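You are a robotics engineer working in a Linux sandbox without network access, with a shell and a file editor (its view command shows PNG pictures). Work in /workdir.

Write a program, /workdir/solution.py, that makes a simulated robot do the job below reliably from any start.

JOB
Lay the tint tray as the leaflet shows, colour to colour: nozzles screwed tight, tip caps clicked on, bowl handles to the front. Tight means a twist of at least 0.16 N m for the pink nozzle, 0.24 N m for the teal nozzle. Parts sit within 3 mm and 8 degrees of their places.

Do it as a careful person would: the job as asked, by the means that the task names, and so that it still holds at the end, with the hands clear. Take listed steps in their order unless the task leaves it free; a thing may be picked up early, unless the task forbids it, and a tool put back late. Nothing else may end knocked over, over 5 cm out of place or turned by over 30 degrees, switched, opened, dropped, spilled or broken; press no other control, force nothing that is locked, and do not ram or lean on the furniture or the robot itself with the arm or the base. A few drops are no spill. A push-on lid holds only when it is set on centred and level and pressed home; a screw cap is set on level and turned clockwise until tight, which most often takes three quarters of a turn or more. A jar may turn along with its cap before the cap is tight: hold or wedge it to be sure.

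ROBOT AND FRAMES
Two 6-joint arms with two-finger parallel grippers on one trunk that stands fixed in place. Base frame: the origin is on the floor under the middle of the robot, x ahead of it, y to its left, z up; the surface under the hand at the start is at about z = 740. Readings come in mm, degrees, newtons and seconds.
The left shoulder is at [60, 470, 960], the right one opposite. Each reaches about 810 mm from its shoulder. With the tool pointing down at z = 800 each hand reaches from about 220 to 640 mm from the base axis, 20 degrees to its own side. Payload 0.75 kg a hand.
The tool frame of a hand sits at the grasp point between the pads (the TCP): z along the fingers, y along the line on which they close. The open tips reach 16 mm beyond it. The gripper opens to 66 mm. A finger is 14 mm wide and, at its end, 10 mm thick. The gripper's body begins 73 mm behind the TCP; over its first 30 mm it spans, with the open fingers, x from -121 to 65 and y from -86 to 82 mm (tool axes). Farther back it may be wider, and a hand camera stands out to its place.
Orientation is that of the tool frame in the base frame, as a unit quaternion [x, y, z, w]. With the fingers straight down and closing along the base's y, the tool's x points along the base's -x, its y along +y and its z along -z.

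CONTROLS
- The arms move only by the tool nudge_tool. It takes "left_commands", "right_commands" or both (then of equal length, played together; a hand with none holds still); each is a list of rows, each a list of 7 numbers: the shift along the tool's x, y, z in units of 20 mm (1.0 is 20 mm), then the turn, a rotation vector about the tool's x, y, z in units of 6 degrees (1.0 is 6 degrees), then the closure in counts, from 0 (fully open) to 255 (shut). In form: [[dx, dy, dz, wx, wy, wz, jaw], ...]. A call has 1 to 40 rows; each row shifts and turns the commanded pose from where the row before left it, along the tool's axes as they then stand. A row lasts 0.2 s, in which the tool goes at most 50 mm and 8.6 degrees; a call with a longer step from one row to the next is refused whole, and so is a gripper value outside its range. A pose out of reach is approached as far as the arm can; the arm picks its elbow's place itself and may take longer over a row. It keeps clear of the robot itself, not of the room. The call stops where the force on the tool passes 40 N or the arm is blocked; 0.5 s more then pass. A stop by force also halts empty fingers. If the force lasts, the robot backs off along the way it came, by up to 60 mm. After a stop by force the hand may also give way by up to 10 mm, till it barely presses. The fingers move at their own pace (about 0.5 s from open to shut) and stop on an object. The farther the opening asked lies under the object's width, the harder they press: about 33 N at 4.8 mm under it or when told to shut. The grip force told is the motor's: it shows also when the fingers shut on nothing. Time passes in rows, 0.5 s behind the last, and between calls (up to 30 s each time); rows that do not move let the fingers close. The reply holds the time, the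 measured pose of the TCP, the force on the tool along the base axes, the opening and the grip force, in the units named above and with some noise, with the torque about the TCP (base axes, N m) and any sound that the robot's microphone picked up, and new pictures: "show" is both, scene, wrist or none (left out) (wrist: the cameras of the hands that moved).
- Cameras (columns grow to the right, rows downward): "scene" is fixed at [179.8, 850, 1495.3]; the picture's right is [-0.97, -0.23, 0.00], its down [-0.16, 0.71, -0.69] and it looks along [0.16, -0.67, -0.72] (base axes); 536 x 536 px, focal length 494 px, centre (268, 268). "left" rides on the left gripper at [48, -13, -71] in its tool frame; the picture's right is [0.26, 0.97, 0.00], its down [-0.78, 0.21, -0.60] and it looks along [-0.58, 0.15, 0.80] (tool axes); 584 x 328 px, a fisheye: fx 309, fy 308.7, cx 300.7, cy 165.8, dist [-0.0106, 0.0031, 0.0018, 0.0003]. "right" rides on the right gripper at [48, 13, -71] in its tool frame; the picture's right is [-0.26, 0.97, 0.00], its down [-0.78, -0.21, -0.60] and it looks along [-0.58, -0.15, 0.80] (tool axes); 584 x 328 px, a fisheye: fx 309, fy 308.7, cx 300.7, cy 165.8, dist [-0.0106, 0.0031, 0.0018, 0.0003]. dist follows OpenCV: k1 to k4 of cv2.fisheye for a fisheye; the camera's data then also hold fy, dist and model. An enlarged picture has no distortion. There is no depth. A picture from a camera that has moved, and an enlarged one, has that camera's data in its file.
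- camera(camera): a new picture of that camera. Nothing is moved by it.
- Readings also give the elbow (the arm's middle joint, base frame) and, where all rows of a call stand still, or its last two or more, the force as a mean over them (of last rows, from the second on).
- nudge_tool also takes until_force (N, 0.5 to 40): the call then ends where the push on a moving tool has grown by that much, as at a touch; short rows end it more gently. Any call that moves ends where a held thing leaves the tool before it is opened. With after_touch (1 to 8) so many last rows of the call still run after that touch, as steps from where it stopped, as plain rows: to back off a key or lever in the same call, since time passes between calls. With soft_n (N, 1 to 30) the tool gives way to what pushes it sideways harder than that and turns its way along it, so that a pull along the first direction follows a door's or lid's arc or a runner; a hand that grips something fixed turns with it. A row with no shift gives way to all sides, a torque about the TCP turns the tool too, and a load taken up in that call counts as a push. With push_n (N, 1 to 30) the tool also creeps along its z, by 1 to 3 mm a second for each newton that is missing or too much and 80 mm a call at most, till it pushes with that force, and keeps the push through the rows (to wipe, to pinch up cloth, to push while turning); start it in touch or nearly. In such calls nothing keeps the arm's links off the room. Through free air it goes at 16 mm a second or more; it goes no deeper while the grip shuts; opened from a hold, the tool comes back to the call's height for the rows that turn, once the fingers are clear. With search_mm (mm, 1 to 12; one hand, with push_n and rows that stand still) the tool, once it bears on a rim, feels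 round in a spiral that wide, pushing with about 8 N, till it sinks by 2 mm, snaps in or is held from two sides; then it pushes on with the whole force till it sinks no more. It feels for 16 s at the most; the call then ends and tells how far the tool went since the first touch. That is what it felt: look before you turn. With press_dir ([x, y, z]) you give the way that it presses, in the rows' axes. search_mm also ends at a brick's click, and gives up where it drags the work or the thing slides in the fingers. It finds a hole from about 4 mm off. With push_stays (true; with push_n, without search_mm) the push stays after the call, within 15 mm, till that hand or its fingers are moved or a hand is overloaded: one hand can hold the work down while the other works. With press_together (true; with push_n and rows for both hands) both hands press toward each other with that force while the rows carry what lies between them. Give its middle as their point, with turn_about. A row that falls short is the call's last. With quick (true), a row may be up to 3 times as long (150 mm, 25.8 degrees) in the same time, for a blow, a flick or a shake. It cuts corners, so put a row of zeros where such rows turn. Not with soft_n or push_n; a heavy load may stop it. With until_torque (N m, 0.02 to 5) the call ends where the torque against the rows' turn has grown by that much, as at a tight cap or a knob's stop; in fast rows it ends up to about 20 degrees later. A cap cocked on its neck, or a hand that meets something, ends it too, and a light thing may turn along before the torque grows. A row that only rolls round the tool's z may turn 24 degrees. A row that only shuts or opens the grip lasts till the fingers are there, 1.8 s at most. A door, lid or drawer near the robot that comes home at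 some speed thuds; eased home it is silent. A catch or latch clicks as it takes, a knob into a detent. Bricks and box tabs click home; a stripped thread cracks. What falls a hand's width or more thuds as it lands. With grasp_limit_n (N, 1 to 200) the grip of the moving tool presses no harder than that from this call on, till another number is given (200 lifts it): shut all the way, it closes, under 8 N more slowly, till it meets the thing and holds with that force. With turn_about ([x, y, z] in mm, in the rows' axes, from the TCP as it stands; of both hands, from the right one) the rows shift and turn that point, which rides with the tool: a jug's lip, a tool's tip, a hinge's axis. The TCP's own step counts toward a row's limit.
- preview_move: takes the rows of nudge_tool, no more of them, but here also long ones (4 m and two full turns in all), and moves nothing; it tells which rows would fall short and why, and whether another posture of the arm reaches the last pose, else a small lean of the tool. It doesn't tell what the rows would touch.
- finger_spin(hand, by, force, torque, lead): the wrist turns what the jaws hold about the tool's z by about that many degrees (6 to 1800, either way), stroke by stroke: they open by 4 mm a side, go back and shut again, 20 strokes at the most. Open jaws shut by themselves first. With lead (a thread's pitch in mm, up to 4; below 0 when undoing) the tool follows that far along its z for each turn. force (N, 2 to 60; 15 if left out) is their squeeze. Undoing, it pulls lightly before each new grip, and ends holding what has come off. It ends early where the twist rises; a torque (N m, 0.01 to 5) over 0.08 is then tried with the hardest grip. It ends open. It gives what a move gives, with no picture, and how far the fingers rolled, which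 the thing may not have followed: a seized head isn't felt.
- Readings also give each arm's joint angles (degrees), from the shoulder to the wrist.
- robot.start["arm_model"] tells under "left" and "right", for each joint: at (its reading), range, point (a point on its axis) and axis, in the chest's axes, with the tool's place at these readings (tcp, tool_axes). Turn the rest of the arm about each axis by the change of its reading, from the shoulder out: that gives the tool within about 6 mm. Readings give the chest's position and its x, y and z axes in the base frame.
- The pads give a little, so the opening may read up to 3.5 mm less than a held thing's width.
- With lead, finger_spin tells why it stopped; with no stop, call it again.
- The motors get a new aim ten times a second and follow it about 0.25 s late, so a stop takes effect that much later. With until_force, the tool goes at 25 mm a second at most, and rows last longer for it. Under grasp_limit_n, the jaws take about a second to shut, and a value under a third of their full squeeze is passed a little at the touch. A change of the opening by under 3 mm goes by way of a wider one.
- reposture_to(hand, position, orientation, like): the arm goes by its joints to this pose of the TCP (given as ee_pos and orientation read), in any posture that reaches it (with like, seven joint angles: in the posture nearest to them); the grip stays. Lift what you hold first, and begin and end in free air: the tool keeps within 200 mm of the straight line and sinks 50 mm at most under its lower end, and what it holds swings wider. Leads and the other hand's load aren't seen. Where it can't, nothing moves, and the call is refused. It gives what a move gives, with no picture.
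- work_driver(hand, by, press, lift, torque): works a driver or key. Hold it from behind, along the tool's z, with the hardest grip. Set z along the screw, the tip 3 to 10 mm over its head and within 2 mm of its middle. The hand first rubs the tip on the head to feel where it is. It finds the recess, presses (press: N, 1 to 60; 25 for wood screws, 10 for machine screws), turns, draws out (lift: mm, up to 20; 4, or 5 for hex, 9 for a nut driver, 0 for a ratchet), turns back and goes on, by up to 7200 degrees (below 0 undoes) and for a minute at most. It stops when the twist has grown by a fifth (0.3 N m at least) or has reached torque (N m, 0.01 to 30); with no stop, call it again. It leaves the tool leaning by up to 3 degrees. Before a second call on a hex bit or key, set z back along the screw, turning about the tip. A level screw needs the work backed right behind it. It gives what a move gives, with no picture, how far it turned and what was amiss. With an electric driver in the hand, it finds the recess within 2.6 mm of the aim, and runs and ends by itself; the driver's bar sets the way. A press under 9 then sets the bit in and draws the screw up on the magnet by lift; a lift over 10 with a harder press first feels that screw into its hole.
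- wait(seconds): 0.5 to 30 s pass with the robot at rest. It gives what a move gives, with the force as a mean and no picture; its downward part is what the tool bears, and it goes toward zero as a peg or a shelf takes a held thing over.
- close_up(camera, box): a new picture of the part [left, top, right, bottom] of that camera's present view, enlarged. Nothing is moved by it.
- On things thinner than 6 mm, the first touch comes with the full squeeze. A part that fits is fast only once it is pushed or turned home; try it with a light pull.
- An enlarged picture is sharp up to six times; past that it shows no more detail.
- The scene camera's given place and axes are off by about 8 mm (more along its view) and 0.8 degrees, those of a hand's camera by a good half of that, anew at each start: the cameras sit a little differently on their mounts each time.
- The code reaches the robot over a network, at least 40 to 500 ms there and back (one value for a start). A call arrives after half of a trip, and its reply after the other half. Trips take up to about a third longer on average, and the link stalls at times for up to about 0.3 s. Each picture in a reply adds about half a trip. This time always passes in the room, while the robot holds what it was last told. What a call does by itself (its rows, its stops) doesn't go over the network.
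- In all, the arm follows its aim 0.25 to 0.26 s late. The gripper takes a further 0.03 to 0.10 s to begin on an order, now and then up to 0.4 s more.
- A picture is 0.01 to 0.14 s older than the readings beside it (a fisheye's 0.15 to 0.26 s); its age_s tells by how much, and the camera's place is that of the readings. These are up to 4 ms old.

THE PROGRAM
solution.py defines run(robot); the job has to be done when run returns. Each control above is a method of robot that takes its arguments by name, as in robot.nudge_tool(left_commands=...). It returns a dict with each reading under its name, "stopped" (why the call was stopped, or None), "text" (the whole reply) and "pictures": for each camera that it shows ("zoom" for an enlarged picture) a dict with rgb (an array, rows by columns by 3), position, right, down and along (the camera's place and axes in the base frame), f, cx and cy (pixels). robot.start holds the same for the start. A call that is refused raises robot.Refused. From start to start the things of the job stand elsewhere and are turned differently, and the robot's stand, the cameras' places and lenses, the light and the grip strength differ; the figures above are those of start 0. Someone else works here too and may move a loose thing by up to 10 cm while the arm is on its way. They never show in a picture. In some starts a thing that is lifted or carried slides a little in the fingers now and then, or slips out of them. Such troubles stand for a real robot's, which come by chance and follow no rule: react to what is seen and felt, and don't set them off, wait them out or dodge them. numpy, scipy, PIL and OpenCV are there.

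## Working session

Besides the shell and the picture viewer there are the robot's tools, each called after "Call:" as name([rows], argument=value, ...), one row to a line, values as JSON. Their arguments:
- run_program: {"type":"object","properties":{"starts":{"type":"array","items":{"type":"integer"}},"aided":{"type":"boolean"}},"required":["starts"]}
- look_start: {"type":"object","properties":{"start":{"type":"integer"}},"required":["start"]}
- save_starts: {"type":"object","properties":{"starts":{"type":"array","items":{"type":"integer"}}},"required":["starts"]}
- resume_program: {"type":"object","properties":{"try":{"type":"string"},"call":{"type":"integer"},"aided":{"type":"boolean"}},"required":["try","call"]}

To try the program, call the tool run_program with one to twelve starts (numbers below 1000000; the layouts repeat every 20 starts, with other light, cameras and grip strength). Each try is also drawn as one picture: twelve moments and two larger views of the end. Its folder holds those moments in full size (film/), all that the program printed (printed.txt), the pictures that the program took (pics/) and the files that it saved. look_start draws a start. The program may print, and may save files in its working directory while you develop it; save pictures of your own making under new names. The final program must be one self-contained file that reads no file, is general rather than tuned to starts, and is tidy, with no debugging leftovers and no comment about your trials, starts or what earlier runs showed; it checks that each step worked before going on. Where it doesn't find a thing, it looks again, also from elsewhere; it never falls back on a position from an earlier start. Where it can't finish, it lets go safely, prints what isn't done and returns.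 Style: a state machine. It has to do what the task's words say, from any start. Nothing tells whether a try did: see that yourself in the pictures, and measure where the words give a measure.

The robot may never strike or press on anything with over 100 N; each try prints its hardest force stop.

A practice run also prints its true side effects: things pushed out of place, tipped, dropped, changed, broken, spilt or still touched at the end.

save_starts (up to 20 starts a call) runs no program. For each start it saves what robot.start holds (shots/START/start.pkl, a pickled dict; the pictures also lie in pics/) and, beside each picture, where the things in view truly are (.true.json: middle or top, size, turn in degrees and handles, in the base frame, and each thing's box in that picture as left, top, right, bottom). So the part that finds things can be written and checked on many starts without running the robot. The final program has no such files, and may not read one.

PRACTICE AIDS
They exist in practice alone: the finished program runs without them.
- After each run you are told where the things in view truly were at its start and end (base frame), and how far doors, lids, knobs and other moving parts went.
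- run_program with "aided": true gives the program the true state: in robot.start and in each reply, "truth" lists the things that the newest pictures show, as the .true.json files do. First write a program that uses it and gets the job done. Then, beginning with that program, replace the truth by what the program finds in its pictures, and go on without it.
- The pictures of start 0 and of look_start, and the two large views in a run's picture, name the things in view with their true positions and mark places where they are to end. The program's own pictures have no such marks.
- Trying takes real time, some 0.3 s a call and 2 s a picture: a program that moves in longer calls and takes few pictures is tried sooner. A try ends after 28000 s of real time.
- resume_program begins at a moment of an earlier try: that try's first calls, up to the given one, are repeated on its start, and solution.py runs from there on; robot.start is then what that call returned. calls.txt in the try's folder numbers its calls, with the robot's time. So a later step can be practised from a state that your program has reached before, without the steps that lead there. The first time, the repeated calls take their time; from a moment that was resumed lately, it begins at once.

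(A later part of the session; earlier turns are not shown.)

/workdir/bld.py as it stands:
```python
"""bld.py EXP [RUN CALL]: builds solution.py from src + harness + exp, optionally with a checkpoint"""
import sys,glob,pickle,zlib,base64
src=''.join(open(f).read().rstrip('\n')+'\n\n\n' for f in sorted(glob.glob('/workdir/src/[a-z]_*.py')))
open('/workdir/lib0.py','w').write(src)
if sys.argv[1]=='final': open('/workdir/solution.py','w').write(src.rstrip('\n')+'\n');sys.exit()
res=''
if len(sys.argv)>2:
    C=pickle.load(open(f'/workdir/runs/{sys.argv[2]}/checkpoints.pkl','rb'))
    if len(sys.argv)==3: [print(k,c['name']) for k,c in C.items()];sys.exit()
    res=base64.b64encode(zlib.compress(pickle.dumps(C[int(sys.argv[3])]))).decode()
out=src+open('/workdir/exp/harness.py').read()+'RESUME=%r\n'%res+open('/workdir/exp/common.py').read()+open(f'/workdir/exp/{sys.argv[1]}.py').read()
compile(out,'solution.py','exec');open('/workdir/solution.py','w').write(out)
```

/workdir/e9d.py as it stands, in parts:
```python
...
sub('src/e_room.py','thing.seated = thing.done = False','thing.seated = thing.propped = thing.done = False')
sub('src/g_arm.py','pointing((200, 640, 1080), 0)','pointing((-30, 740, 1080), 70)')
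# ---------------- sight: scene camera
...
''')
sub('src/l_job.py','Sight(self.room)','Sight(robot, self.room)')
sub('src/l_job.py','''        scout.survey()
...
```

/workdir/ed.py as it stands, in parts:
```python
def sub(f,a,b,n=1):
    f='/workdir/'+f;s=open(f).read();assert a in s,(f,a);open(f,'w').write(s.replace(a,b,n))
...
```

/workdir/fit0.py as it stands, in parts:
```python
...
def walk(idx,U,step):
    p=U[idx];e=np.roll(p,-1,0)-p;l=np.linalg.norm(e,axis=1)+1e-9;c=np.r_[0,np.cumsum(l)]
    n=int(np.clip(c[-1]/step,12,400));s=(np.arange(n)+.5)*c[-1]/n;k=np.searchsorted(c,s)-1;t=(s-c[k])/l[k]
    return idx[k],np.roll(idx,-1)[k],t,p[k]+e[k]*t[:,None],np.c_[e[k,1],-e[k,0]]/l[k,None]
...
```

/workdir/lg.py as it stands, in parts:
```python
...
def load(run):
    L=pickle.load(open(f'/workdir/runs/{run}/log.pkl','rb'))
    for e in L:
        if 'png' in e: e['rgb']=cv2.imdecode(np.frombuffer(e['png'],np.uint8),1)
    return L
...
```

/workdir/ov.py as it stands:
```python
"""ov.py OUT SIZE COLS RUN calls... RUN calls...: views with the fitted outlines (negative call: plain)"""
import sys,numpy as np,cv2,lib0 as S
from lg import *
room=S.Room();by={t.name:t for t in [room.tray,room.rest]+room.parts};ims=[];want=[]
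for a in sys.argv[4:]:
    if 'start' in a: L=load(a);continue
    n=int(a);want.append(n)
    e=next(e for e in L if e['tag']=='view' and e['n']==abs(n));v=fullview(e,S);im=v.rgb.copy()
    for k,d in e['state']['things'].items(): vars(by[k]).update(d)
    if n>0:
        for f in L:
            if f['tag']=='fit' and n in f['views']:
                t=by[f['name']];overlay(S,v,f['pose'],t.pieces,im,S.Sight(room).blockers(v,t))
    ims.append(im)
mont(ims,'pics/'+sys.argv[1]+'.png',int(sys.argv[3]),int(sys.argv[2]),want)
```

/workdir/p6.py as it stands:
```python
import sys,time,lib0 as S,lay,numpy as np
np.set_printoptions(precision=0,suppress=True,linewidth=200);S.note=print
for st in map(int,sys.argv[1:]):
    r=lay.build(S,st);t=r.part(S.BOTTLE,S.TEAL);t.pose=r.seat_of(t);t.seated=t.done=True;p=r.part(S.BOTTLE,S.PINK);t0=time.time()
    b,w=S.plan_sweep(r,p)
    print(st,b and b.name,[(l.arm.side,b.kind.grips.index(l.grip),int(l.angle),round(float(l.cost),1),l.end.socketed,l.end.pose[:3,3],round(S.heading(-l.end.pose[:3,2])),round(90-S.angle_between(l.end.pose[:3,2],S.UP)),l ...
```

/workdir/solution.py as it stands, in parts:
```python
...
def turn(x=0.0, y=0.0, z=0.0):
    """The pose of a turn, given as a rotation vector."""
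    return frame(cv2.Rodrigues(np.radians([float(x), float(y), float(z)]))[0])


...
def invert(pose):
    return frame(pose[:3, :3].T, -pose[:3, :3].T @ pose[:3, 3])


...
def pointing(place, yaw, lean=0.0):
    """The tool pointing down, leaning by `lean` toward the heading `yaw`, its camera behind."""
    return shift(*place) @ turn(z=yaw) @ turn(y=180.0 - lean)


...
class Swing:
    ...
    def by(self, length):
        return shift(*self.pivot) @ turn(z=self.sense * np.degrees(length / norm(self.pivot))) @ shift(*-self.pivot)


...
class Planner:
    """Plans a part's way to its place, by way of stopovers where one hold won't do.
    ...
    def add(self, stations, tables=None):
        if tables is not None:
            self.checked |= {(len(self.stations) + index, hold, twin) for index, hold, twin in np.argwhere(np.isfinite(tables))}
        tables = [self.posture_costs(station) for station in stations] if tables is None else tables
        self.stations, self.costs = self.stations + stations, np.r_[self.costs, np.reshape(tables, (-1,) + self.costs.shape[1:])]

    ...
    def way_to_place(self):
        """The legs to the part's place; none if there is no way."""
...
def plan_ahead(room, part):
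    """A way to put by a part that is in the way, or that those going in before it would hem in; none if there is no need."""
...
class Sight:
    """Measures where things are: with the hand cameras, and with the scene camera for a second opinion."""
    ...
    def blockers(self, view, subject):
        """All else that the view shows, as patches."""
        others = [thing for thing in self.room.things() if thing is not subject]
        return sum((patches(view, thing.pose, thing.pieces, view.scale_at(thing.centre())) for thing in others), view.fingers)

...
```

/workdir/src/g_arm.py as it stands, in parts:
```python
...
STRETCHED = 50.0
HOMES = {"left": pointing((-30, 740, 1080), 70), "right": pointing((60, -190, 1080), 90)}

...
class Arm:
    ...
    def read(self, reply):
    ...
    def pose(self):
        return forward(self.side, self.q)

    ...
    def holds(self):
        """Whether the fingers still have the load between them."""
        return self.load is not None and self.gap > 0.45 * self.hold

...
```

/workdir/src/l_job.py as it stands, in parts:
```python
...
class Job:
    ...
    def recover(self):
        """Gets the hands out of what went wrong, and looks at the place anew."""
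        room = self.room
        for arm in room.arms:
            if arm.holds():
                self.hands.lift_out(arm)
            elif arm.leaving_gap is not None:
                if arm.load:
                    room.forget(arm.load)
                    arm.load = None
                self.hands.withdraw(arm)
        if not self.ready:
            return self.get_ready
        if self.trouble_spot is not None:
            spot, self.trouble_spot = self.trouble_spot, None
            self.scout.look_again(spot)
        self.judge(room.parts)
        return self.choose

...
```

```bash
cd /workdir; cat > e9e.py <<'EOF'
from ed import *
sub('src/g_arm.py','pointing((-30, 740, 1080), 70)','pointing((90, 700, 1080), 60)')
sub('src/l_job.py','''            if arm.holds():
                self.hands.lift_out''','''            if arm.holds() and not arm.load.fast:
                self.hands.lift_out''')
sub('ov.py','S.Sight(room).blockers(v,t)','S.Sight.blockers(type("X",(),dict(room=room)),v,t)')
EOF
python e9e.py; python bld.py z2; export OMP_NUM_THREADS=1 OPENBLAS_NUM_THREADS=1; python -m pyflakes solution.py 2>&1 | head; cat > names.py <<'EOF'
import ast,builtins,sys
t=ast.parse(open(sys.argv[1]).read());d=set(dir(builtins));u={}
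for n in ast.walk(t):
    if isinstance(n,(ast.FunctionDef,ast.ClassDef)): d.add(n.name)
    elif isinstance(n,ast.arg): d.add(n.arg)
    elif isinstance(n,ast.alias): d.add((n.asname or n.name).split('.')[0])
    elif isinstance(n,ast.ExceptHandler) and n.name: d.add(n.name)
    elif isinstance(n,ast.Name): d.add(n.id) if isinstance(n.ctx,ast.Store) else u.setdefault(n.id,n.lineno)
print('undefined',{k:v for k,v in u.items() if k not in d})
attrs={n.attr for n in ast.walk(t) if isinstance(n,ast.Attribute) and isinstance(n.ctx,ast.Load)}|set(u)
print('unused',[n.name for n in ast.walk(t) if isinstance(n,(ast.FunctionDef,ast.ClassDef)) and n.name not in attrs and not n.name.startswith('__')],[x.id for n in t.body if isinstance(n,ast.Assign) for x in n.targets if isinstance(x,ast.Name) and x.id not in u])
EOF
python names.py solution.py; cat >> p6.py <<'EOF'
    sh=lambda w:[(l.arm.side,(b.kind.grips+[l.grip]).index(l.grip),round(float(l.cost),1),l.end.socketed,l.end.local[:3,3]) for l in w]
    b.former_poses.append(b.pose);l=w[-1];p.pose=p.pose@l.end.swing.by(l.end.swing.length);b.pose=l.end.pose@S.turn(z=l.spin)
    b.grip=S.invert(S.turn(z=l.angle)@l.grip.pose);l.arm.load=b;l.arm.gap=39;w=S.plan_ahead(r,b);print('  back',sh(w),'%.0fs'%(time.time()-t0))
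    b.grip=l.arm.load=None;b.pose=w[0].end.pose@S.turn(z=w[0].spin);b.seated=w[0].end.socketed;print('  back',sh(S.plan_ahead(r,b)),'%.0fs'%(time.time()-t0))
    b.pose=b.former_poses[0];b.seated=False;print('  bottle',[(l.arm.side,round(float(l.cost),1)) for l in S.Planner(r,p).way_to_place()])
EOF
(ONLY=brush timeout 500 python p1.py 3 7 12 13 14 0 6 > o1.txt 2>&1 & timeout 500 python p6.py 18 11 > o2.txt 2>&1; wait); cat o1.txt o2.txt | sed 's/array//g; s/np.float64//g'
```

```text
python3.13: No module named pyflakes
undefined {}
unused ['tpose', 'restore'] []
3 [p l5>-29,88,21 6] |bru t:4.2 p:2.7 13s
7 [t l40>s 14] [t l8>-34,91,21 6] |bru t:2.9 p:8.2(l50>-32,90,21 l7>s) 27s
12 [p l11>-29,-71,21 7] |bru t:9.0(l44>s r16>s) p:2.9 24s
13 |bru t:5.7 p:6.9(l56>-41,68,21 l20>s) 8s
14 [p l12>-29,88,21 6] |bru t:8.7 p:2.7 25s
0 |bru t:4.0 p:7.0(l3>s l14>s) 11s
6 |bru t:3.7 p:7.1(l52>-31,90,21 l7>s) 7s
SWEEPS pink brush 21 8.764909955455407
SWEEPS teal brush 21 6.521766691888214
18 teal brush [('left', 7, 180, 6.5, True, ([442., 282., 747.]), -180, 90, None), ('left', 14, 0, 3.6, False, ([ 716., -132.,  746.]), -48, 32, (320.0, (45.0), ([ 644., -170.])))] 69s
  back [('left', 59, 6.9, True, ([ 60., 140.,   7.])), ('left', 7, 5.1, False, ([16., 13., 22.]))] 73s
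  back [('left', 7, 5.1, False, ([16., 13., 22.]))] 78s
  bottle [('right', 7.4)]
SWEEPS pink brush 29 7.07381539208982
SWEEPS teal brush 28 6.642972017376287
11 teal brush [('left', 7, 165, 6.6, True, ([437., 300., 747.]), -180, 90, None), ('left', 14, 180, 2.9, False, ([720., -88., 746.]), -58, 32, (320.0, (75.0), ([ 613., -123.])))] 58s
  back [('left', 59, 6.9, True, ([ 60., 140.,   7.])), ('left', 7, 5.1, False, ([16., 13., 22.]))] 61s
  back [('left', 7, 5.1, False, ([16., 13., 22.]))] 65s
  bottle [('right', 7.3), ('left', 1.5)]
```

Call:
run_program(starts=[30,31,38,32,34], aided=true)

```text
start 30: the program ran to its end; ended at 997 s after 598 calls; force stops 0; side effects: none; picture: runs/034_start30/film.png
truly, at the start (base frame, mm): tint tray middle [330.0, 193.0, 766.0], turned -89.0 degrees; pink colour bowl middle [477.0, 448.0, 766.0], turned 14.0 degrees; pink banded bottle middle [635.0, -83.0, 797.0], turned -56.0 degrees; pink tint tube middle [237.0, -57.0, 750.0], turned 12.0 degrees; pink colour brush middle [481.0, 209.0, 753.0], turned 178.0 degrees; teal colour bowl middle [295.0, 515.0, 766.0], turned -134.0 degrees; teal banded bottle middle [611.0, 127.0, 797.0], turned -34.0 degrees; teal tint tube middle [327.0, -82.0, 750.0], turned -2.0 degrees; teal colour brush middle [534.0, 177.0, 753.0], turned 178.0 degrees; pink nozzle middle [425.0, -23.0, 765.0], turned -109.0 degrees; pink tip cap middle [461.0, 74.0, 749.0], turned -125.0 degrees; teal nozzle middle [489.0, -90.0, 765.0], turned 27.0 degrees; teal tip cap middle [444.0, -102.0, 749.0], turned -114.0 degrees; brush rest middle [508.0, 193.0, 745.0], turned -92.0 degrees; tint tray leaflet middle [708.0, 405.0, 873.0], turned -88.0 degrees
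truly, at the end (base frame, mm): tint tray middle [330.0, 193.0, 766.0], turned -89.0 degrees; pink colour bowl middle [477.0, 448.0, 766.0], turned 14.0 degrees; pink banded bottle middle [391.0, 230.0, 804.0], turned -122.0 degrees; pink tint tube middle [237.0, -57.0, 750.0], turned 12.0 degrees; pink colour brush middle [390.0, 334.0, 842.0], turned -179.0 degrees; teal colour bowl middle [295.0, 515.0, 766.0], turned -134.0 degrees; teal banded bottle middle [393.0, 157.0, 804.0], turned -173.0 degrees; teal tint tube middle [327.0, -82.0, 750.0], turned -2.0 degrees; teal colour brush middle [394.0, 56.0, 842.0], turned -180.0 degrees; pink nozzle middle [425.0, -23.0, 765.0], turned -109.0 degrees; pink tip cap middle [461.0, 74.0, 749.0], turned -125.0 degrees; teal nozzle middle [489.0, -90.0, 765.0], turned 27.0 degrees; teal tip cap middle [444.0, -102.0, 749.0], turned -114.0 degrees; pink mailer right front ear middle [254.0, 863.0, 741.0], turned to -0.0 degrees (shut 90.0, open 0.0); pink mailer right inner wall middle [335.0, 784.0, 741.0], turned to -0.0 degrees (shut 90.0, open 0.0); pink mailer right wall top middle [335.0, 817.0, 741.0], turned to -0.0 degrees (shut 90.0, open 0.0)
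truly, parts that move: pink mailer right front ear turns from 90 (shut) to 0 (open) degrees: -0 at the start, -0 to -0 on the way, -0 at the end; pink mailer right inner wall turns from 90 (shut) to 0 (open) degrees: -0 at the start, -0 to -0 on the way, -0 at the end; pink mailer right wall top turns from 90 (shut) to 0 (open) degrees: -0 at the start, -0 to -0 on the way, -0 at the end
Trouble: the fingers did not close on the pink bottle
Not done: pink nozzle, teal nozzle, pink tip cap, teal tip cap, pink tube, teal tube, pink bowl, teal bowl

start 31: the program ran to its end; ended at 1060 s after 609 calls; force stops 0; side effects: none; picture: runs/034_start31/film.png
truly, at the start (base frame, mm): tint tray middle [377.0, 160.0, 766.0], turned -90.0 degrees; pink colour bowl middle [580.0, 395.0, 766.0], turned 22.0 degrees; pink banded bottle middle [682.0, -93.0, 797.0], turned 85.0 degrees; pink tint tube middle [277.0, -128.0, 750.0], turned -4.0 degrees; pink colour brush middle [567.0, 184.0, 753.0], turned -177.0 degrees; teal colour bowl middle [358.0, 447.0, 766.0], turned 38.0 degrees; teal banded bottle middle [528.0, -9.0, 797.0], turned -106.0 degrees; teal tint tube middle [361.0, -107.0, 750.0], turned -10.0 degrees; teal colour brush middle [623.0, 157.0, 753.0], turned -177.0 degrees; pink nozzle middle [549.0, -72.0, 765.0], turned 160.0 degrees; pink tip cap middle [427.0, -46.0, 749.0], turned 172.0 degrees; teal nozzle middle [554.0, -124.0, 765.0], turned -88.0 degrees; teal tip cap middle [445.0, -113.0, 749.0], turned -91.0 degrees; brush rest middle [595.0, 171.0, 745.0], turned -87.0 degrees
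truly, at the end (base frame, mm): tint tray middle [377.0, 160.0, 766.0], turned -90.0 degrees; pink colour bowl middle [580.0, 395.0, 766.0], turned 22.0 degrees; pink banded bottle middle [439.0, 196.0, 804.0], turned -174.0 degrees; pink tint tube middle [277.0, -128.0, 750.0], turned -4.0 degrees; pink colour brush middle [437.0, 299.0, 842.0], turned 1.0 degrees; teal colour bowl middle [358.0, 447.0, 766.0], turned 38.0 degrees; teal banded bottle middle [439.0, 124.0, 804.0], turned 6.0 degrees; teal tint tube middle [361.0, -107.0, 750.0], turned -10.0 degrees; teal colour brush middle [435.0, 20.0, 842.0], turned 0.0 degrees; pink nozzle middle [549.0, -72.0, 765.0], turned 160.0 degrees; pink tip cap middle [427.0, -46.0, 749.0], turned 172.0 degrees; teal nozzle middle [554.0, -124.0, 765.0], turned -88.0 degrees; teal tip cap middle [445.0, -113.0, 749.0], turned -91.0 degrees; pink mailer right front ear middle [305.0, 812.0, 741.0], turned to -0.0 degrees (shut 90.0, open 0.0); pink mailer right inner wall middle [385.0, 734.0, 741.0], turned to -0.0 degrees (shut 90.0, open 0.0)
truly, parts that move: pink mailer right inner wall turns from 90 (shut) to 0 (open) degrees: -0 at the start, -0 to -0 on the way, -0 at the end; pink mailer right front ear turns from 90 (shut) to 0 (open) degrees: -0 at the start, -0 to -0 on the way, -0 at the end; pink mailer right wall top turns from 90 (shut) to 0 (open) degrees: -0 at the start, -0 to -0 on the way, -0 at the end
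Not done: pink nozzle, teal nozzle, pink tip cap, teal tip cap, pink tube, teal tube, pink bowl, teal bowl

start 38: the program ran to its end; ended at 1306 s after 795 calls; force stops 0; side effects: none; picture: runs/034_start38/film.png
truly, at the start (base frame, mm): tint tray middle [375.0, 145.0, 766.0], turned -93.0 degrees; pink colour bowl middle [518.0, 439.0, 766.0], turned 30.0 degrees; pink banded bottle middle [680.0, -144.0, 797.0], turned -87.0 degrees; pink tint tube middle [298.0, -176.0, 750.0], turned -5.0 degrees; pink colour brush middle [523.0, 156.0, 753.0], turned -178.0 degrees; teal colour bowl middle [340.0, 410.0, 766.0], turned 1.0 degrees; teal banded bottle middle [533.0, -9.0, 797.0], turned -95.0 degrees; teal tint tube middle [370.0, -146.0, 750.0], turned -5.0 degrees; teal colour brush middle [578.0, 127.0, 753.0], turned -178.0 degrees; pink nozzle middle [534.0, -91.0, 765.0], turned -118.0 degrees; pink tip cap middle [391.0, -59.0, 749.0], turned -111.0 degrees; teal nozzle middle [449.0, -72.0, 765.0], turned -77.0 degrees; teal tip cap middle [524.0, -162.0, 749.0], turned -107.0 degrees; brush rest middle [551.0, 142.0, 745.0], turned -89.0 degrees
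truly, at the end (base frame, mm): tint tray middle [375.0, 145.0, 766.0], turned -93.0 degrees; pink colour bowl middle [518.0, 439.0, 766.0], turned 30.0 degrees; pink banded bottle middle [440.0, 178.0, 804.0], turned -38.0 degrees; pink tint tube middle [298.0, -176.0, 750.0], turned -5.0 degrees; pink colour brush middle [442.0, 284.0, 842.0], turned -2.0 degrees; teal colour bowl middle [340.0, 410.0, 766.0], turned 1.0 degrees; teal banded bottle middle [436.0, 106.0, 804.0], turned 1.0 degrees; teal tint tube middle [370.0, -146.0, 750.0], turned -5.0 degrees; teal colour brush middle [428.0, 1.0, 842.0], turned 177.0 degrees; pink nozzle middle [534.0, -91.0, 765.0], turned -118.0 degrees; pink tip cap middle [391.0, -59.0, 749.0], turned -111.0 degrees; teal nozzle middle [449.0, -72.0, 765.0], turned -77.0 degrees; teal tip cap middle [524.0, -162.0, 749.0], turned -107.0 degrees; pink mailer right front ear middle [305.0, 762.0, 741.0], turned to -0.0 degrees (shut 90.0, open 0.0); pink mailer front wall middle [303.0, 870.0, 741.0], turned to 0.0 degrees (shut 90.0, open 0.0); pink mailer right inner wall middle [385.0, 684.0, 741.0], turned to -0.0 degrees (shut 90.0, open 0.0)
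truly, parts that move: pink mailer right front ear turns from 90 (shut) to 0 (open) degrees: -0 at the start, -0 to -0 on the way, -0 at the end; pink mailer front wall turns from 90 (shut) to 0 (open) degrees: 0 at the start, 0 to 0 on the way, 0 at the end; pink mailer right wall top turns from 90 (shut) to 0 (open) degrees: -0 at the start, -0 to -0 on the way, -0 at the end; pink mailer right inner wall turns from 90 (shut) to 0 (open) degrees: -0 at the start, -0 to -0 on the way, -0 at the end
Trouble: the pink brush sits askew in the fingers
Trouble: the pink bottle is not where it was
Not done: pink nozzle, teal nozzle, pink tip cap, teal tip cap, pink tube, teal tube, pink bowl, teal bowl

start 32: the program ran to its end; ended at 582 s after 365 calls; force stops 0; side effects: none; picture: runs/034_start32/film.png
truly, at the start (base frame, mm): tint tray middle [399.0, 110.0, 766.0], turned -90.0 degrees; pink colour bowl middle [588.0, 415.0, 766.0], turned -49.0 degrees; pink banded bottle middle [641.0, -111.0, 797.0], turned 23.0 degrees; pink tint tube middle [343.0, -190.0, 750.0], turned -4.0 degrees; pink colour brush middle [586.0, 91.0, 753.0], turned 172.0 degrees; teal colour bowl middle [410.0, 405.0, 766.0], turned -176.0 degrees; teal banded bottle middle [670.0, -206.0, 797.0], turned 45.0 degrees; teal tint tube middle [423.0, -152.0, 750.0], turned -5.0 degrees; teal colour brush middle [635.0, 54.0, 753.0], turned 172.0 degrees; pink nozzle middle [566.0, -59.0, 765.0], turned -103.0 degrees; pink tip cap middle [474.0, -129.0, 749.0], turned -85.0 degrees; teal nozzle middle [543.0, -220.0, 765.0], turned -109.0 degrees; teal tip cap middle [521.0, -124.0, 749.0], turned -65.0 degrees; brush rest middle [611.0, 73.0, 745.0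], turned -98.0 degrees
truly, at the end (base frame, mm): tint tray middle [398.0, 110.0, 766.0], turned -91.0 degrees; pink colour bowl middle [588.0, 415.0, 766.0], turned -49.0 degrees; pink banded bottle middle [460.0, 145.0, 804.0], turned 103.0 degrees; pink tint tube middle [343.0, -190.0, 750.0], turned -4.0 degrees; pink colour brush middle [586.0, 91.0, 753.0], turned 166.0 degrees; teal colour bowl middle [410.0, 405.0, 766.0], turned -176.0 degrees; teal banded bottle middle [460.0, 73.0, 804.0], turned 84.0 degrees; teal tint tube middle [423.0, -152.0, 750.0], turned -5.0 degrees; teal colour brush middle [459.0, -30.0, 842.0], turned -179.0 degrees; pink nozzle middle [566.0, -59.0, 765.0], turned -103.0 degrees; pink tip cap middle [474.0, -129.0, 749.0], turned -85.0 degrees; teal nozzle middle [543.0, -220.0, 765.0], turned -109.0 degrees; teal tip cap middle [521.0, -124.0, 749.0], turned -65.0 degrees; pink mailer right front ear middle [355.0, 762.0, 741.0], turned to -0.0 degrees (shut 90.0, open 0.0)
truly, parts that move: pink mailer right inner wall turns from 90 (shut) to 0 (open) degrees: -0 at the start, -0 to -0 on the way, -0 at the end; pink mailer right front ear turns from 90 (shut) to 0 (open) degrees: -0 at the start, -0 to -0 on the way, -0 at the end; pink mailer right wall top turns from 90 (shut) to 0 (open) degrees: -0 at the start, -0 to -0 on the way, -0 at the end
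Trouble: there is no way to carry the pink brush
Trouble: there is no way to carry the pink brush
Not done: pink nozzle, teal nozzle, pink tip cap, teal tip cap, pink tube, teal tube, pink brush, pink bowl, teal bowl

start 34: the program ran to its end; ended at 792 s after 421 calls; force stops 0; side effects: none; picture: runs/034_start34/film.png
truly, at the start (base frame, mm): tint tray middle [420.0, 47.0, 766.0], turned -86.0 degrees; pink colour bowl middle [605.0, 363.0, 766.0], turned 2.0 degrees; pink banded bottle middle [613.0, -236.0, 797.0], turned 27.0 degrees; pink tint tube middle [331.0, -213.0, 750.0], turned 6.0 degrees; pink colour brush middle [577.0, 85.0, 753.0], turned -173.0 degrees; teal colour bowl middle [389.0, 328.0, 766.0], turned 27.0 degrees; teal banded bottle middle [611.0, -146.0, 797.0], turned -145.0 degrees; teal tint tube middle [410.0, -242.0, 750.0], turned -1.0 degrees; teal colour brush middle [634.0, 61.0, 753.0], turned -173.0 degrees; pink nozzle middle [570.0, -78.0, 765.0], turned -77.0 degrees; pink tip cap middle [450.0, -154.0, 749.0], turned -121.0 degrees; teal nozzle middle [543.0, -227.0, 765.0], turned -43.0 degrees; teal tip cap middle [534.0, -157.0, 749.0], turned -49.0 degrees; brush rest middle [606.0, 73.0, 745.0], turned -84.0 degrees
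truly, at the end (base frame, mm): tint tray middle [420.0, 47.0, 766.0], turned -86.0 degrees; pink colour bowl middle [605.0, 363.0, 766.0], turned 2.0 degrees; pink banded bottle middle [480.0, 87.0, 804.0], turned 115.0 degrees; pink tint tube middle [331.0, -213.0, 750.0], turned 6.0 degrees; pink colour brush middle [472.0, 189.0, 842.0], turned -1.0 degrees; teal colour bowl middle [389.0, 328.0, 766.0], turned 27.0 degrees; teal banded bottle middle [485.0, 16.0, 804.0], turned -122.0 degrees; teal tint tube middle [410.0, -242.0, 750.0], turned -1.0 degrees; teal colour brush middle [491.0, -88.0, 842.0], turned -177.0 degrees; pink nozzle middle [570.0, -78.0, 765.0], turned -77.0 degrees; pink tip cap middle [450.0, -154.0, 749.0], turned -121.0 degrees; teal nozzle middle [543.0, -227.0, 765.0], turned -43.0 degrees; teal tip cap middle [534.0, -157.0, 749.0], turned -49.0 degrees; pink mailer right front ear middle [355.0, 712.0, 741.0], turned to -0.0 degrees (shut 90.0, open 0.0); pink mailer front wall middle [353.0, 820.0, 741.0], turned to 0.0 degrees (shut 90.0, open 0.0)
truly, parts that move: pink mailer right front ear turns from 90 (shut) to 0 (open) degrees: -0 at the start, -0 to -0 on the way, -0 at the end; pink mailer front wall turns from 90 (shut) to 0 (open) degrees: 0 at the start, 0 to 0 on the way, 0 at the end; pink mailer right inner wall turns from 90 (shut) to 0 (open) degrees: -0 at the start, -0 to -0 on the way, -0 at the end; pink mailer right wall top turns from 90 (shut) to 0 (open) degrees: -0 at the start, -0 to -0 on the way, -0 at the end
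Trouble: the tray is not where it was
Trouble: the tray is not where it was
Trouble: the tray is not where it was
Not done: pink nozzle, teal nozzle, pink tip cap, teal tip cap, pink tube, teal tube, pink bowl, teal bowl
```

```bash
cd /workdir; cat nt.sh rg.sh; for s in 30 31 38 32 34; do echo "== $s"; grep -h "PLAN\|TROUBLE\|scene\|HOP [-0-9]* [-0-9]* \|END" runs/034_start$s/notes.txt | grep -v "HOP 0 0" | sed 's/np.int64//g; s/array//g' | cut -c1-190; done; grep -h "swept" runs/034_start3[018]/notes.txt | cut -c1-200
```

```text
#!/bin/bash
# nt.sh RUN [grep pattern]
cut -c1-${W:-210} runs/$1*/notes.txt | sed 's/\.0,/,/g; s/\.0\]/]/g; s/\.00 / /g; s/  */ /g' | grep -E "${2:-.}"
#!/bin/bash
# rg.sh RUN FROM TO [exclude regex]
W=${W:-170} ./nt.sh $1 | awk -F'[][ ]' -v a=$2 -v b=$3 '$2>=a && $2<=b' | grep -vE "${4:-zzz}" | sed "s/np.int64//g; s/ [0-9]*s\]/]/; s/tilt true/tt/; s/doubt/d/; s/^\[//"
== 30
[39 88s] scene (351, np.float64(0.9859550561797753), ([ -6.16,  10.49, -18.95,  -0.01,  -0.56,  -0.98]))
[60 155s] PLAN teal bottle [('left', 2, (240), 2.0, 'F')]
[115 257s] PLAN pink bottle [('left', 46, (180), 4.2, ([-3., 30.,  6.]))]
[203 390s] PLAN teal brush [('left', 59, (0), 4.4, ([-66., -23.,  22.]))]
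[237 441s] PLAN pink bottle [('left', 25, (315), 6.2, 'F')]
[258 479s] TROUBLE the fingers did not close on the pink bottle
[273 505s] PLAN pink bottle [('left', 47, (180), 3.2, ([-30.,   8.,   6.]))]
[341 619s] PLAN teal brush [('left', 59, (0), 4.2, ([-66., -23.,  22.]))]
[373 664s] PLAN pink bottle [('left', 23, (125), 8.1, 'F')]
[423 736s] PLAN teal brush [('left', 19, (180), 3.1, 'F')]
[477 815s] PLAN pink brush [('left', 3, (345), 6.7, ([ 60., 140.,   7.])), ('left', 14, (180), 1.5, 'F')]
[532 891s] PLAN pink brush [('left', 14, (180), 1.5, 'F')]
[598 997s] END cpu 279
== 31
[41 88s] scene None
[62 154s] PLAN teal bottle [('left', 2, (210), 2.0, 'F')]
[117 258s] PLAN pink bottle [('left', 34, (165), 6.6, ([ 60., 140.,   7.])), ('left', 41, (0), 3.0, ([-29.,  -4.,   6.]))]
[170 362s] PLAN pink bottle [('left', 41, (180), 3.0, ([-29.,  -4.,   6.]))]
[262 502s] PLAN teal brush [('left', 59, (0), 6.9, ([ 60., 140.,   7.])), ('left', 7, (0), 5.1, ([38., -4., 22.]))]
[304 566s] PLAN teal brush [('left', 7, (0), 5.1, ([38., -4., 22.]))]
[342 632s] PLAN pink bottle [('right', 6, (195), 6.1, ([-50.,   0.,   7.])), ('left', 0, (225), 1.5, 'F')]
[393 718s] PLAN pink bottle [('left', 0, (135), 1.5, 'F')]
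[441 791s] PLAN teal brush [('left', 7, (0), 2.7, 'F')]
[503 878s] PLAN pink brush [('left', 10, (180), 6.0, ([ 65., 108.,  22.])), ('left', 7, (180), 3.2, 'F')]
[542 942s] PLAN pink brush [('left', 7, (180), 3.2, 'F')]
[609 1060s] END cpu 244
== 38
[41 91s] scene (285, np.float64(0.9595959595959596), ([11.47,  3.38, -2.59,  0.31,  0.45, -0.59]))
[62 152s] PLAN pink brush [('left', 10, (180), 5.6, ([16., 13., 22.]))]
[102 230s] PLAN teal bottle [('left', 2, (135), 2.0, 'F')]
[168 326s] PLAN pink bottle [('left', 34, (180), 6.3, ([  60., -140.,    7.])), ('right', 42, (0), 3.3, ([-26.,  14.,   6.]))]
[192 385s] TROUBLE the pink brush sits askew in the fingers
[204 408s] PLAN pink brush [('left', 59, (0), 4.8, ([-10., 183.,  22.]))]
[229 450s] PLAN pink bottle [('left', 46, (180), 6.2, ([  60., -140.,    7.])), ('right', 42, (0), 3.2, ([-26.,  14.,   6.]))]
[295 557s] PLAN pink bottle [('right', 42, (180), 3.3, ([-26.,  14.,   6.]))]
[377 681s] PLAN pink brush [('right', 59, (0), 8.0, ([  60., -140.,    7.])), ('left', 19, (0), 6.0, ([-10., 183.,  22.]))]
[425 738s] PLAN pink brush [('left', 19, (180), 6.0, ([-10., 183.,  22.]))]
[474 812s] PLAN pink bottle [('right', 22, (200), 7.4, 'F')]
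[477 830s] TROUBLE the pink bottle is not where it was
[484 850s] PLAN pink bottle [('left', 46, (180), 3.0, ([-28., -13.,   6.]))]
[561 966s] PLAN pink brush [('left', 59, (0), 4.1, ([-10., 183.,  22.]))]
[590 1005s] PLAN pink bottle [('right', 23, (185), 7.2, 'F')]
[661 1101s] PLAN pink brush [('left', 20, (180), 3.2, 'F')]
[721 1190s] PLAN teal brush [('left', 29, (180), 3.7, 'F')]
[795 1306s] END cpu 455
== 32
[41 84s] scene (286, np.float64(0.9501661129568106), ([-15.87,   9.17,   4.25,   0.48,   0.25,   0.71]))
[62 145s] PLAN pink bottle [('right', 3, (150), 2.9, 'F')]
[145 267s] PLAN teal bottle [('right', 4, (180), 2.8, 'F')]
[210 340s] PLAN pink brush []
[210 340s] TROUBLE there is no way to carry the pink brush
[217 368s] PLAN pink brush []
[217 368s] TROUBLE there is no way to carry the pink brush
[223 391s] PLAN teal brush [('left', 40, (320), 13.0, ([  60., -140.,    7.])), ('right', 16, (0), 2.0, 'F')]
[295 479s] PLAN teal brush [('right', 16, (0), 2.0, 'F')]
[365 582s] END cpu 99
== 34
[41 94s] scene (288, np.float64(0.9664429530201343), ([  6.51,   3.42, -14.16,  -0.28,  -0.87,  -0.45]))
[62 164s] PLAN pink brush [('left', 12, (180), 5.9, ([ 38., 156.,  22.]))]
[101 244s] PLAN teal brush [('left', 43, (160), 8.8, ([  38., -156.,   22.]))]
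[126 290s] TROUBLE the tray is not where it was
[133 304s] PLAN teal brush [('left', 59, (0), 5.3, ([  38., -156.,   22.]))]
[135 316s] TROUBLE the tray is not where it was
[142 333s] PLAN teal brush [('left', 59, (0), 5.3, ([  38., -156.,   22.]))]
[144 342s] TROUBLE the tray is not where it was
[151 357s] PLAN teal brush [('left', 59, (0), 5.3, ([  38., -156.,   22.]))]
[175 392s] PLAN pink bottle [('right', 3, (135), 2.6, 'F')]
[236 493s] PLAN teal bottle [('right', 2, (330), 1.9, 'F')]
[287 562s] PLAN pink brush [('left', 7, (180), 2.7, 'F')]
[344 651s] PLAN teal brush [('right', 7, (180), 2.8, 'F')]
[421 792s] END cpu 123
[162 348s] swept 0.00 tail [ 640.53 -101.09  743.09] pink banded bottle [636.0, -81.0, 797.0] yaw -57.0 tilt 0 | teal colour brush [557.0, -66.0, 768.0] yaw -32.0 tilt 76
[166 352s] swept 15.00 tail [649.01 -89.17 743.97] pink banded bottle [642.0, -71.0, 797.0] yaw -61.0 tilt 0 | teal colour brush [564.0, -58.0, 768.0] yaw -26.0 tilt 76
[172 358s] swept 30.00 tail [657.3  -74.91 744.87] pink banded bottle [650.0, -58.0, 797.0] yaw -61.0 tilt 0 | teal colour brush [571.0, -48.0, 769.0] yaw -25.0 tilt 76
[179 365s] swept 45.00 tail [662.22 -63.54 744.88] pink banded bottle [655.0, -47.0, 797.0] yaw -59.0 tilt 0 | teal colour brush [575.0, -39.0, 769.0] yaw -24.0 tilt 76
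[184 370s] swept 60.00 tail [669.57 -46.98 743.55] pink banded bottle [662.0, -31.0, 797.0] yaw -56.0 tilt 0 | teal colour brush [581.0, -28.0, 768.0] yaw -20.0 tilt 76
[189 375s] swept 75.00 tail [676.33 -32.57 745.48] pink banded bottle [667.0, -17.0, 797.0] yaw -53.0 tilt 0 | teal colour brush [586.0, -18.0, 770.0] yaw -16.0 tilt 76
[197 383s] swept 65.00 tail [671.84 -42.7  743.48] pink banded bottle [667.0, -17.0, 797.0] yaw -53.0 tilt 0 | teal colour brush [582.0, -25.0, 767.0] yaw -17.0 tilt 76
[318 595s] swept 0.00 tail [708.9  -16.06 743.52] pink banded bottle [678.0, -28.0, 797.0] yaw -47.0 tilt 0 | teal colour brush [655.0, 50.0, 753.0] yaw -62.0 tilt 86
[324 601s] swept 15.00 tail [695.69 -24.29 743.02] pink banded bottle [665.0, -36.0, 797.0] yaw -52.0 tilt 0 | teal colour brush [646.0, 44.0, 754.0] yaw -57.0 tilt 85
[331 609s] swept 30.00 tail [685.4  -33.78 744.  ] pink banded bottle [655.0, -42.0, 797.0] yaw -55.0 tilt 0 | teal colour brush [639.0, 38.0, 754.0] yaw -62.0 tilt 86
[334 611s] swept 20.00 tail [692.16 -28.83 744.64] pink banded bottle [655.0, -42.0, 797.0] yaw -55.0 tilt 0 | teal colour brush [644.0, 41.0, 755.0] yaw -57.0 tilt 86
[216 454s] swept 0.00 tail [715.1  -93.23 746.45] pink banded bottle [680.0, -94.0, 797.0] yaw 84.0 tilt 0 | teal colour brush [669.0, -26.0, 797.0] yaw 121.0 tilt 57
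[221 459s] swept 15.00 tail [ 703.05 -101.05  745.4 ] pink banded bottle [667.0, -101.0, 797.0] yaw 81.0 tilt 0 | teal colour brush [660.0, -31.0, 793.0] yaw 119.0 tilt 57
[229 467s] swept 30.00 tail [ 688.54 -108.26  743.49] pink banded bottle [654.0, -107.0, 797.0] yaw 78.0 tilt 0 | teal colour brush [650.0, -36.0, 794.0] yaw 115.0 tilt 57
[234 472s] swept 45.00 tail [ 675.31 -115.72  744.3 ] pink banded bottle [641.0, -112.0, 797.0] yaw 75.0 tilt 0 | teal colour brush [640.0, -42.0, 795.0] yaw 113.0 tilt 57
[244 483s] swept 60.00 tail [ 661.17 -121.97  746.62] pink banded bottle [627.0, -116.0, 797.0] yaw 73.0 tilt 0 | teal colour brush [629.0, -47.0, 797.0] yaw 110.0 tilt 58
[249 488s] swept 75.00 tail [ 646.78 -128.82  747.07] pink banded bottle [612.0, -121.0, 797.0] yaw 70.0 tilt 0 | teal colour brush [618.0, -53.0, 798.0] yaw 106.0 tilt 58
[256 496s] swept 65.00 tail [ 657.07 -124.28  746.34] pink banded bottle [612.0, -121.0, 797.0] yaw 70.0 tilt 0 | teal colour brush [626.0, -48.0, 796.0] yaw 108.0 tilt 58
[340 648s] swept 0.00 tail [ 689.42 -165.68  743.58] pink banded bottle [680.0, -144.0, 797.0] yaw -87.0 tilt 0 | pink colour brush [611.0, -171.0, 795.0] yaw -179.0 tilt 57
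[345 652s] swept 15.00 tail [ 689.62 -150.42  743.15] pink banded bottle [682.0, -130.0, 797.0] yaw -82.0 tilt 0 | pink colour brush [611.0, -157.0, 794.0] yaw -179.0 tilt 58
[350 657s] swept 30.00 tail [ 689.37 -135.12  743.64] pink banded bottle [684.0, -115.0, 797.0] yaw -82.0 tilt 0 | pink colour brush [611.0, -144.0, 794.0] yaw -177.0 tilt 58
[356 662s] swept 45.00 tail [ 689.02 -121.04  744.92] pink banded bottle [685.0, -101.0, 797.0] yaw -81.0 tilt 0 | pink colour brush [611.0, -130.0, 796.0] yaw -176.0 tilt 58
[362 668s] swept 60.00 tail [ 688.15 -103.98  744.99] pink banded bottle [686.0, -85.0, 797.0] yaw -80.0 tilt 0 | pink colour brush [610.0, -116.0, 795.0] yaw -175.0 tilt 58
[367 672s] swept 75.00 tail [687.99 -90.62 744.71] pink banded bottle [686.0, -71.0, 797.0] yaw -79.0 tilt 0 | pink colour brush [610.0, -104.0, 795.0] yaw -175.0 tilt 58
[370 675s] swept 65.00 tail [689.15 -98.16 743.23] pink banded bottle [686.0, -71.0, 797.0] yaw -78.0 tilt 0 | pink colour brush [611.0, -110.0, 793.0] yaw -175.0 tilt 58
[535 942s] swept 0.00 tail [711.33 -56.56 743.57] pink banded bottle [686.0, -71.0, 797.0] yaw -78.0 tilt 0 | pink colour brush [639.0, -5.0, 770.0] yaw 143.0 tilt 76
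[542 949s] swept 15.00 tail [704.05 -69.41 745.68] pink banded bottle [678.0, -82.0, 797.0] yaw -75.0 tilt 0 | pink colour brush [634.0, -15.0, 771.0] yaw 141.0 tilt 76
[550 956s] swept 30.00 tail [692.54 -82.99 743.74] pink banded bottle [666.0, -94.0, 797.0] yaw -78.0 tilt 0 | pink colour brush [626.0, -24.0, 769.0] yaw 138.0 tilt 76
[554 960s] swept 20.00 tail [699.73 -74.26 744.83] pink banded bottle [666.0, -94.0, 797.0] yaw -78.0 tilt 0 | pink colour brush [632.0, -17.0, 771.0] yaw 141.0 tilt 76
```

```bash
cd /workdir; grep -h " cross " runs/034_start3[0142]/notes.txt | sed 's/ tilt true/ T/g; s/  */ /g' | cut -c1-215 | head -48
```

```text
[445 780s] cross [106 27] [120 59] foot moved [-0.38 0.27 0.18] hand off [0.86 0.31 0.25] doubt 1.82 err [-0.01 5.15 0.98] T 0 mine 0.5 err [-0.71 5.35 1.17] T 0 mine 0.3
[451 785s] cross [98 25] [117 60] foot moved [-0.48 0.28 -0.71] hand off [ 0.63 -0.04 0.57] doubt 1.73 err [0.37 5.5 2. ] T 0 mine 0.6 err [-0.19 5.53 1.3 ] T 0 mine 0.6
[469 807s] cross [82 23] [86 47] foot moved [-1.17 1.09 0.09] hand off [0.46 0.19 0.03] doubt 2.29 err [0.8 4. 1.35] T 0 mine 0.5 err [0.07 4.56 1.43] T 0 mine 0.7
[499 854s] cross [42 39] [43 46] foot moved [ 0.57 -0.67 0.69] hand off [-0.04 -0.48 0.62] doubt 2.54 err [-5.66 7.15 -1.21] T 1 mine 0.4 err [-5.04 6.92 -0.52] T 1 mine 0.4
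[504 858s] cross [39 36] [40 43] foot moved [-0.32 -0.08 -0.22] hand off [-0.03 0.48 0.38] doubt 2.59 err [-5.31 6.98 -0.63] T 1 mine 0.4 err [-5.71 6.83 -0.85] T 1 mine 0.5
[525 883s] cross [21 33] [23 35] foot moved [-0.13 1.6 0.33] hand off [-0.01 -0.37 0.28] doubt 2.87 err [-5.7 6.36 -0.69] T 0 mine 0.2 err [-5.27 6.98 -0.37] T 0 mine 0.9
[556 933s] cross [117 0] [128 47] foot moved [-1.65 -0.9 0.85] hand off [ 0.1 -0.03 -0.28] doubt 2.43 err [-4.54 5.89 0.27] T 2 mine 1.9 err [-5.39 5.47 1.09] T 2 mine 2.5
[561 938s] cross [116 0] [126 46] foot moved [-0.47 -0.45 0.74] hand off [ 0.09 -0.01 -0.26] doubt 2.43 err [-4.74 5.68 0.06] T 0 mine 1.2 err [-5.09 5.47 0.79] T 0 mine 1.2
[584 965s] cross [89 0] [100 36] foot moved [ 0.06 -0.03 0.09] hand off [ 0.02 0. -0.04] doubt 2.60 err [-6.62 5.32 1.14] T 1 mine 1.5 err [-6.64 5.31 1.23] T 1 mine 1.5
[138 325s] cross [81 88] [105 102] foot moved [-1.03 1.21 -0.67] hand off [ 1.2 -0.14 0.02] doubt 1.50 err [ 2.68 -1.78 2.22] T 2 mine 1.8 err [ 2.59 -0.87 1.54] T 2 mine 1.9
[146 333s] cross [81 88] [109 104] foot moved [-0.17 -0.33 -0.03] hand off [0.76 0.53 0.8 ] doubt 1.56 err [ 1.97 -0.92 1.41] T 0 mine 0.8 err [ 2.48 -0.5 1.38] T 0 mine 0.6
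[162 353s] cross [62 68] [82 91] foot moved [-1.25 -1.56 -0.34] hand off [ 0.8 -0.03 0.28] doubt 1.69 err [3.21 0.38 2.07] T 1 mine 1.6 err [2.95 0.16 1.75] T 1 mine 0.6
[269 525s] cross [135 84] [155 96] foot moved [2.35 2.01 1.25] hand off [-1.72 -1.34 0.4 ] doubt 1.51 err [ 0.66 -3.26 -1.35] T 0 mine 0.4 err [ 2.88 -1.75 -0.1 ] T 0 mine 0.1
[274 530s] cross [143 86] [161 100] foot moved [2.04 2.05 1.18] hand off [-1.66 -1.01 -0.11] doubt 1.51 err [ 1.57 -2.45 -2.41] T 1 mine 0.5 err [ 3.61 -0.69 -1.23] T 1 mine 0.6
[297 558s] cross [76 70] [89 79] foot moved [1.7 0.22 0.92] hand off [-1.29 -1.04 0.45] doubt 1.59 err [ 1.37 -1.39 -0.74] T 1 mine 0.5 err [ 2.93 -0.9 0.03] T 1 mine 0.5
[463 832s] cross [93 69] [100 99] foot moved [-0.3 0.3 1.77] hand off [-1.49 -0.32 0.06] doubt 1.51 err [ 3.89 -0.22 0.26] T 0 mine 0.4 err [ 4.17 -0.28 2.03] T 0 mine 0.8
[472 842s] cross [96 75] [102 102] foot moved [-1.63 -0.53 1.02] hand off [-1.99 -0.55 0.46] doubt 1.49 err [3.78 0.22 0.69] T 1 mine 1.7 err [ 3.97 -0.21 1.73] T 1 mine 1.0
[495 869s] cross [72 70] [74 88] foot moved [-1.84 -0.74 0.23] hand off [-1.22 -1.01 1.22] doubt 1.64 err [4.17 0.24 1.18] T 1 mine 1.5 err [ 3.65 -0.58 1.43] T 1 mine 0.8
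[568 988s] cross [95 83] [ 98 100] foot moved [-0.8 0.95 -0.18] hand off [ 0.15 0.53 -0.57] doubt 1.49 err [ 3.03 -0.07 1.89] T 0 mine 0.4 err [2.94 0.61 1.71] T 0 mine 0.8
[574 994s] cross [94 83] [ 98 101] foot moved [-0.13 0.32 -0.06] hand off [-0.06 0.58 -0.51] doubt 1.50 err [2.91 0.33 2.1 ] T 0 mine 0.7 err [3.13 0.74 2.04] T 0 mine 0.8
[592 1016s] cross [68 70] [71 86] foot moved [-0.44 -0.52 0.27] hand off [-0.41 0.05 -0.13] doubt 1.73 err [2.66 0.36 1.51] T 2 mine 1.9 err [2.69 0.27 1.78] T 2 mine 1.9
[259 446s] cross [66 87] [92 98] foot moved [ 5.89 1.65 -1.14] hand off [-0.42 -0.77 -0.89] doubt 1.44 err [-2.43 -5.19 2.56] T 2 mine 0.4 err [-0.01 -4.13 1.38] T 2 mine 1.8
[267 452s] cross [66 91] [87 98] foot moved [-0.74 0.48 -0.61] hand off [-0.13 -0.47 -1.18] doubt 1.46 err [-0.84 -5.1 1.73] T 1 mine 0.8 err [-0.6 -4.73 1.12] T 1 mine 0.7
[286 471s] cross [66 75] [90 79] foot moved [-0.3 0.45 -0.5 ] hand off [-0.39 -0.46 -0.95] doubt 1.46 err [-0.73 -5.24 0.82] T 1 mine 1.6 err [-0.4 -4.82 0.34] T 1 mine 1.3
[324 518s] cross [131 80] [152 98] foot moved [-1.52 0.62 -0.76] hand off [-0.81 -0.08 0.43] doubt 1.52 err [ 2.24 -0.65 2.64] T 1 mine 0.7 err [ 1.7 -0.49 1.86] T 1 mine 1.3
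[332 524s] cross [132 78] [149 98] foot moved [-1.46 -0.4 -0.57] hand off [-0.97 0.07 0.45] doubt 1.51 err [ 3.03 -0.28 1.88] T 0 mine 0.1 err [ 2.17 -0.47 1.31] T 0 mine 0.5
[349 541s] cross [117 62] [122 77] foot moved [-2.54 0.38 -0.23] hand off [-1.15 0.1 0.62] doubt 1.66 err [2.8 0.18 1.63] T 2 mine 1.1 err [1.24 0.2 1.39] T 2 mine 1.4
[312 614s] cross [91 88] [119 100] foot moved [ 0.2 -0.07 -0.08] hand off [-0.11 0.2 0.12] doubt 1.51 err [-1.59 0.3 2.27] T 0 mine 0.4 err [-1.36 0.33 2.19] T 0 mine 0.4
[317 618s] cross [95 87] [126 100] foot moved [ 0.95 -0.3 0.67] hand off [-1.09 -0.19 0.05] doubt 1.53 err [-2.05 0.99 0.89] T 1 mine 0.9 err [-1.3 0.78 1.57] T 1 mine 0.8
[336 642s] cross [82 64] [132 75] foot moved [-1.13 -1.4 -1.33] hand off [-1.06 -0.49 0.59] doubt 1.81 err [-1.43 0.45 3.22] T 1 mine 1.4 err [-0.95 -0.26 1.91] T 1 mine 0.4
[374 709s] cross [89 71] [98 83] foot moved [-2.73 -0.52 1.47] hand off [-0.2 0.02 -0.36] doubt 1.45 err [1.25 1.07 0.03] T 2 mine 0.6 err [0.23 0.74 1.47] T 2 mine 1.6
[380 715s] cross [91 68] [103 80] foot moved [-0.62 -0.4 0.4 ] hand off [-0.25 0.03 -0.02] doubt 1.49 err [-0.03 0.12 1.32] T 1 mine 0.5 err [-0.08 0.04 1.72] T 1 mine 0.9
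[405 745s] cross [106 58] [140 59] foot moved [-0.72 -0.52 1.13] hand off [-1.25 -0.53 0.43] doubt 1.54 err [-0.28 0.44 -0.18] T 1 mine 0.8 err [-0.12 -0.03 0.93] T 1 mine 1.3
```

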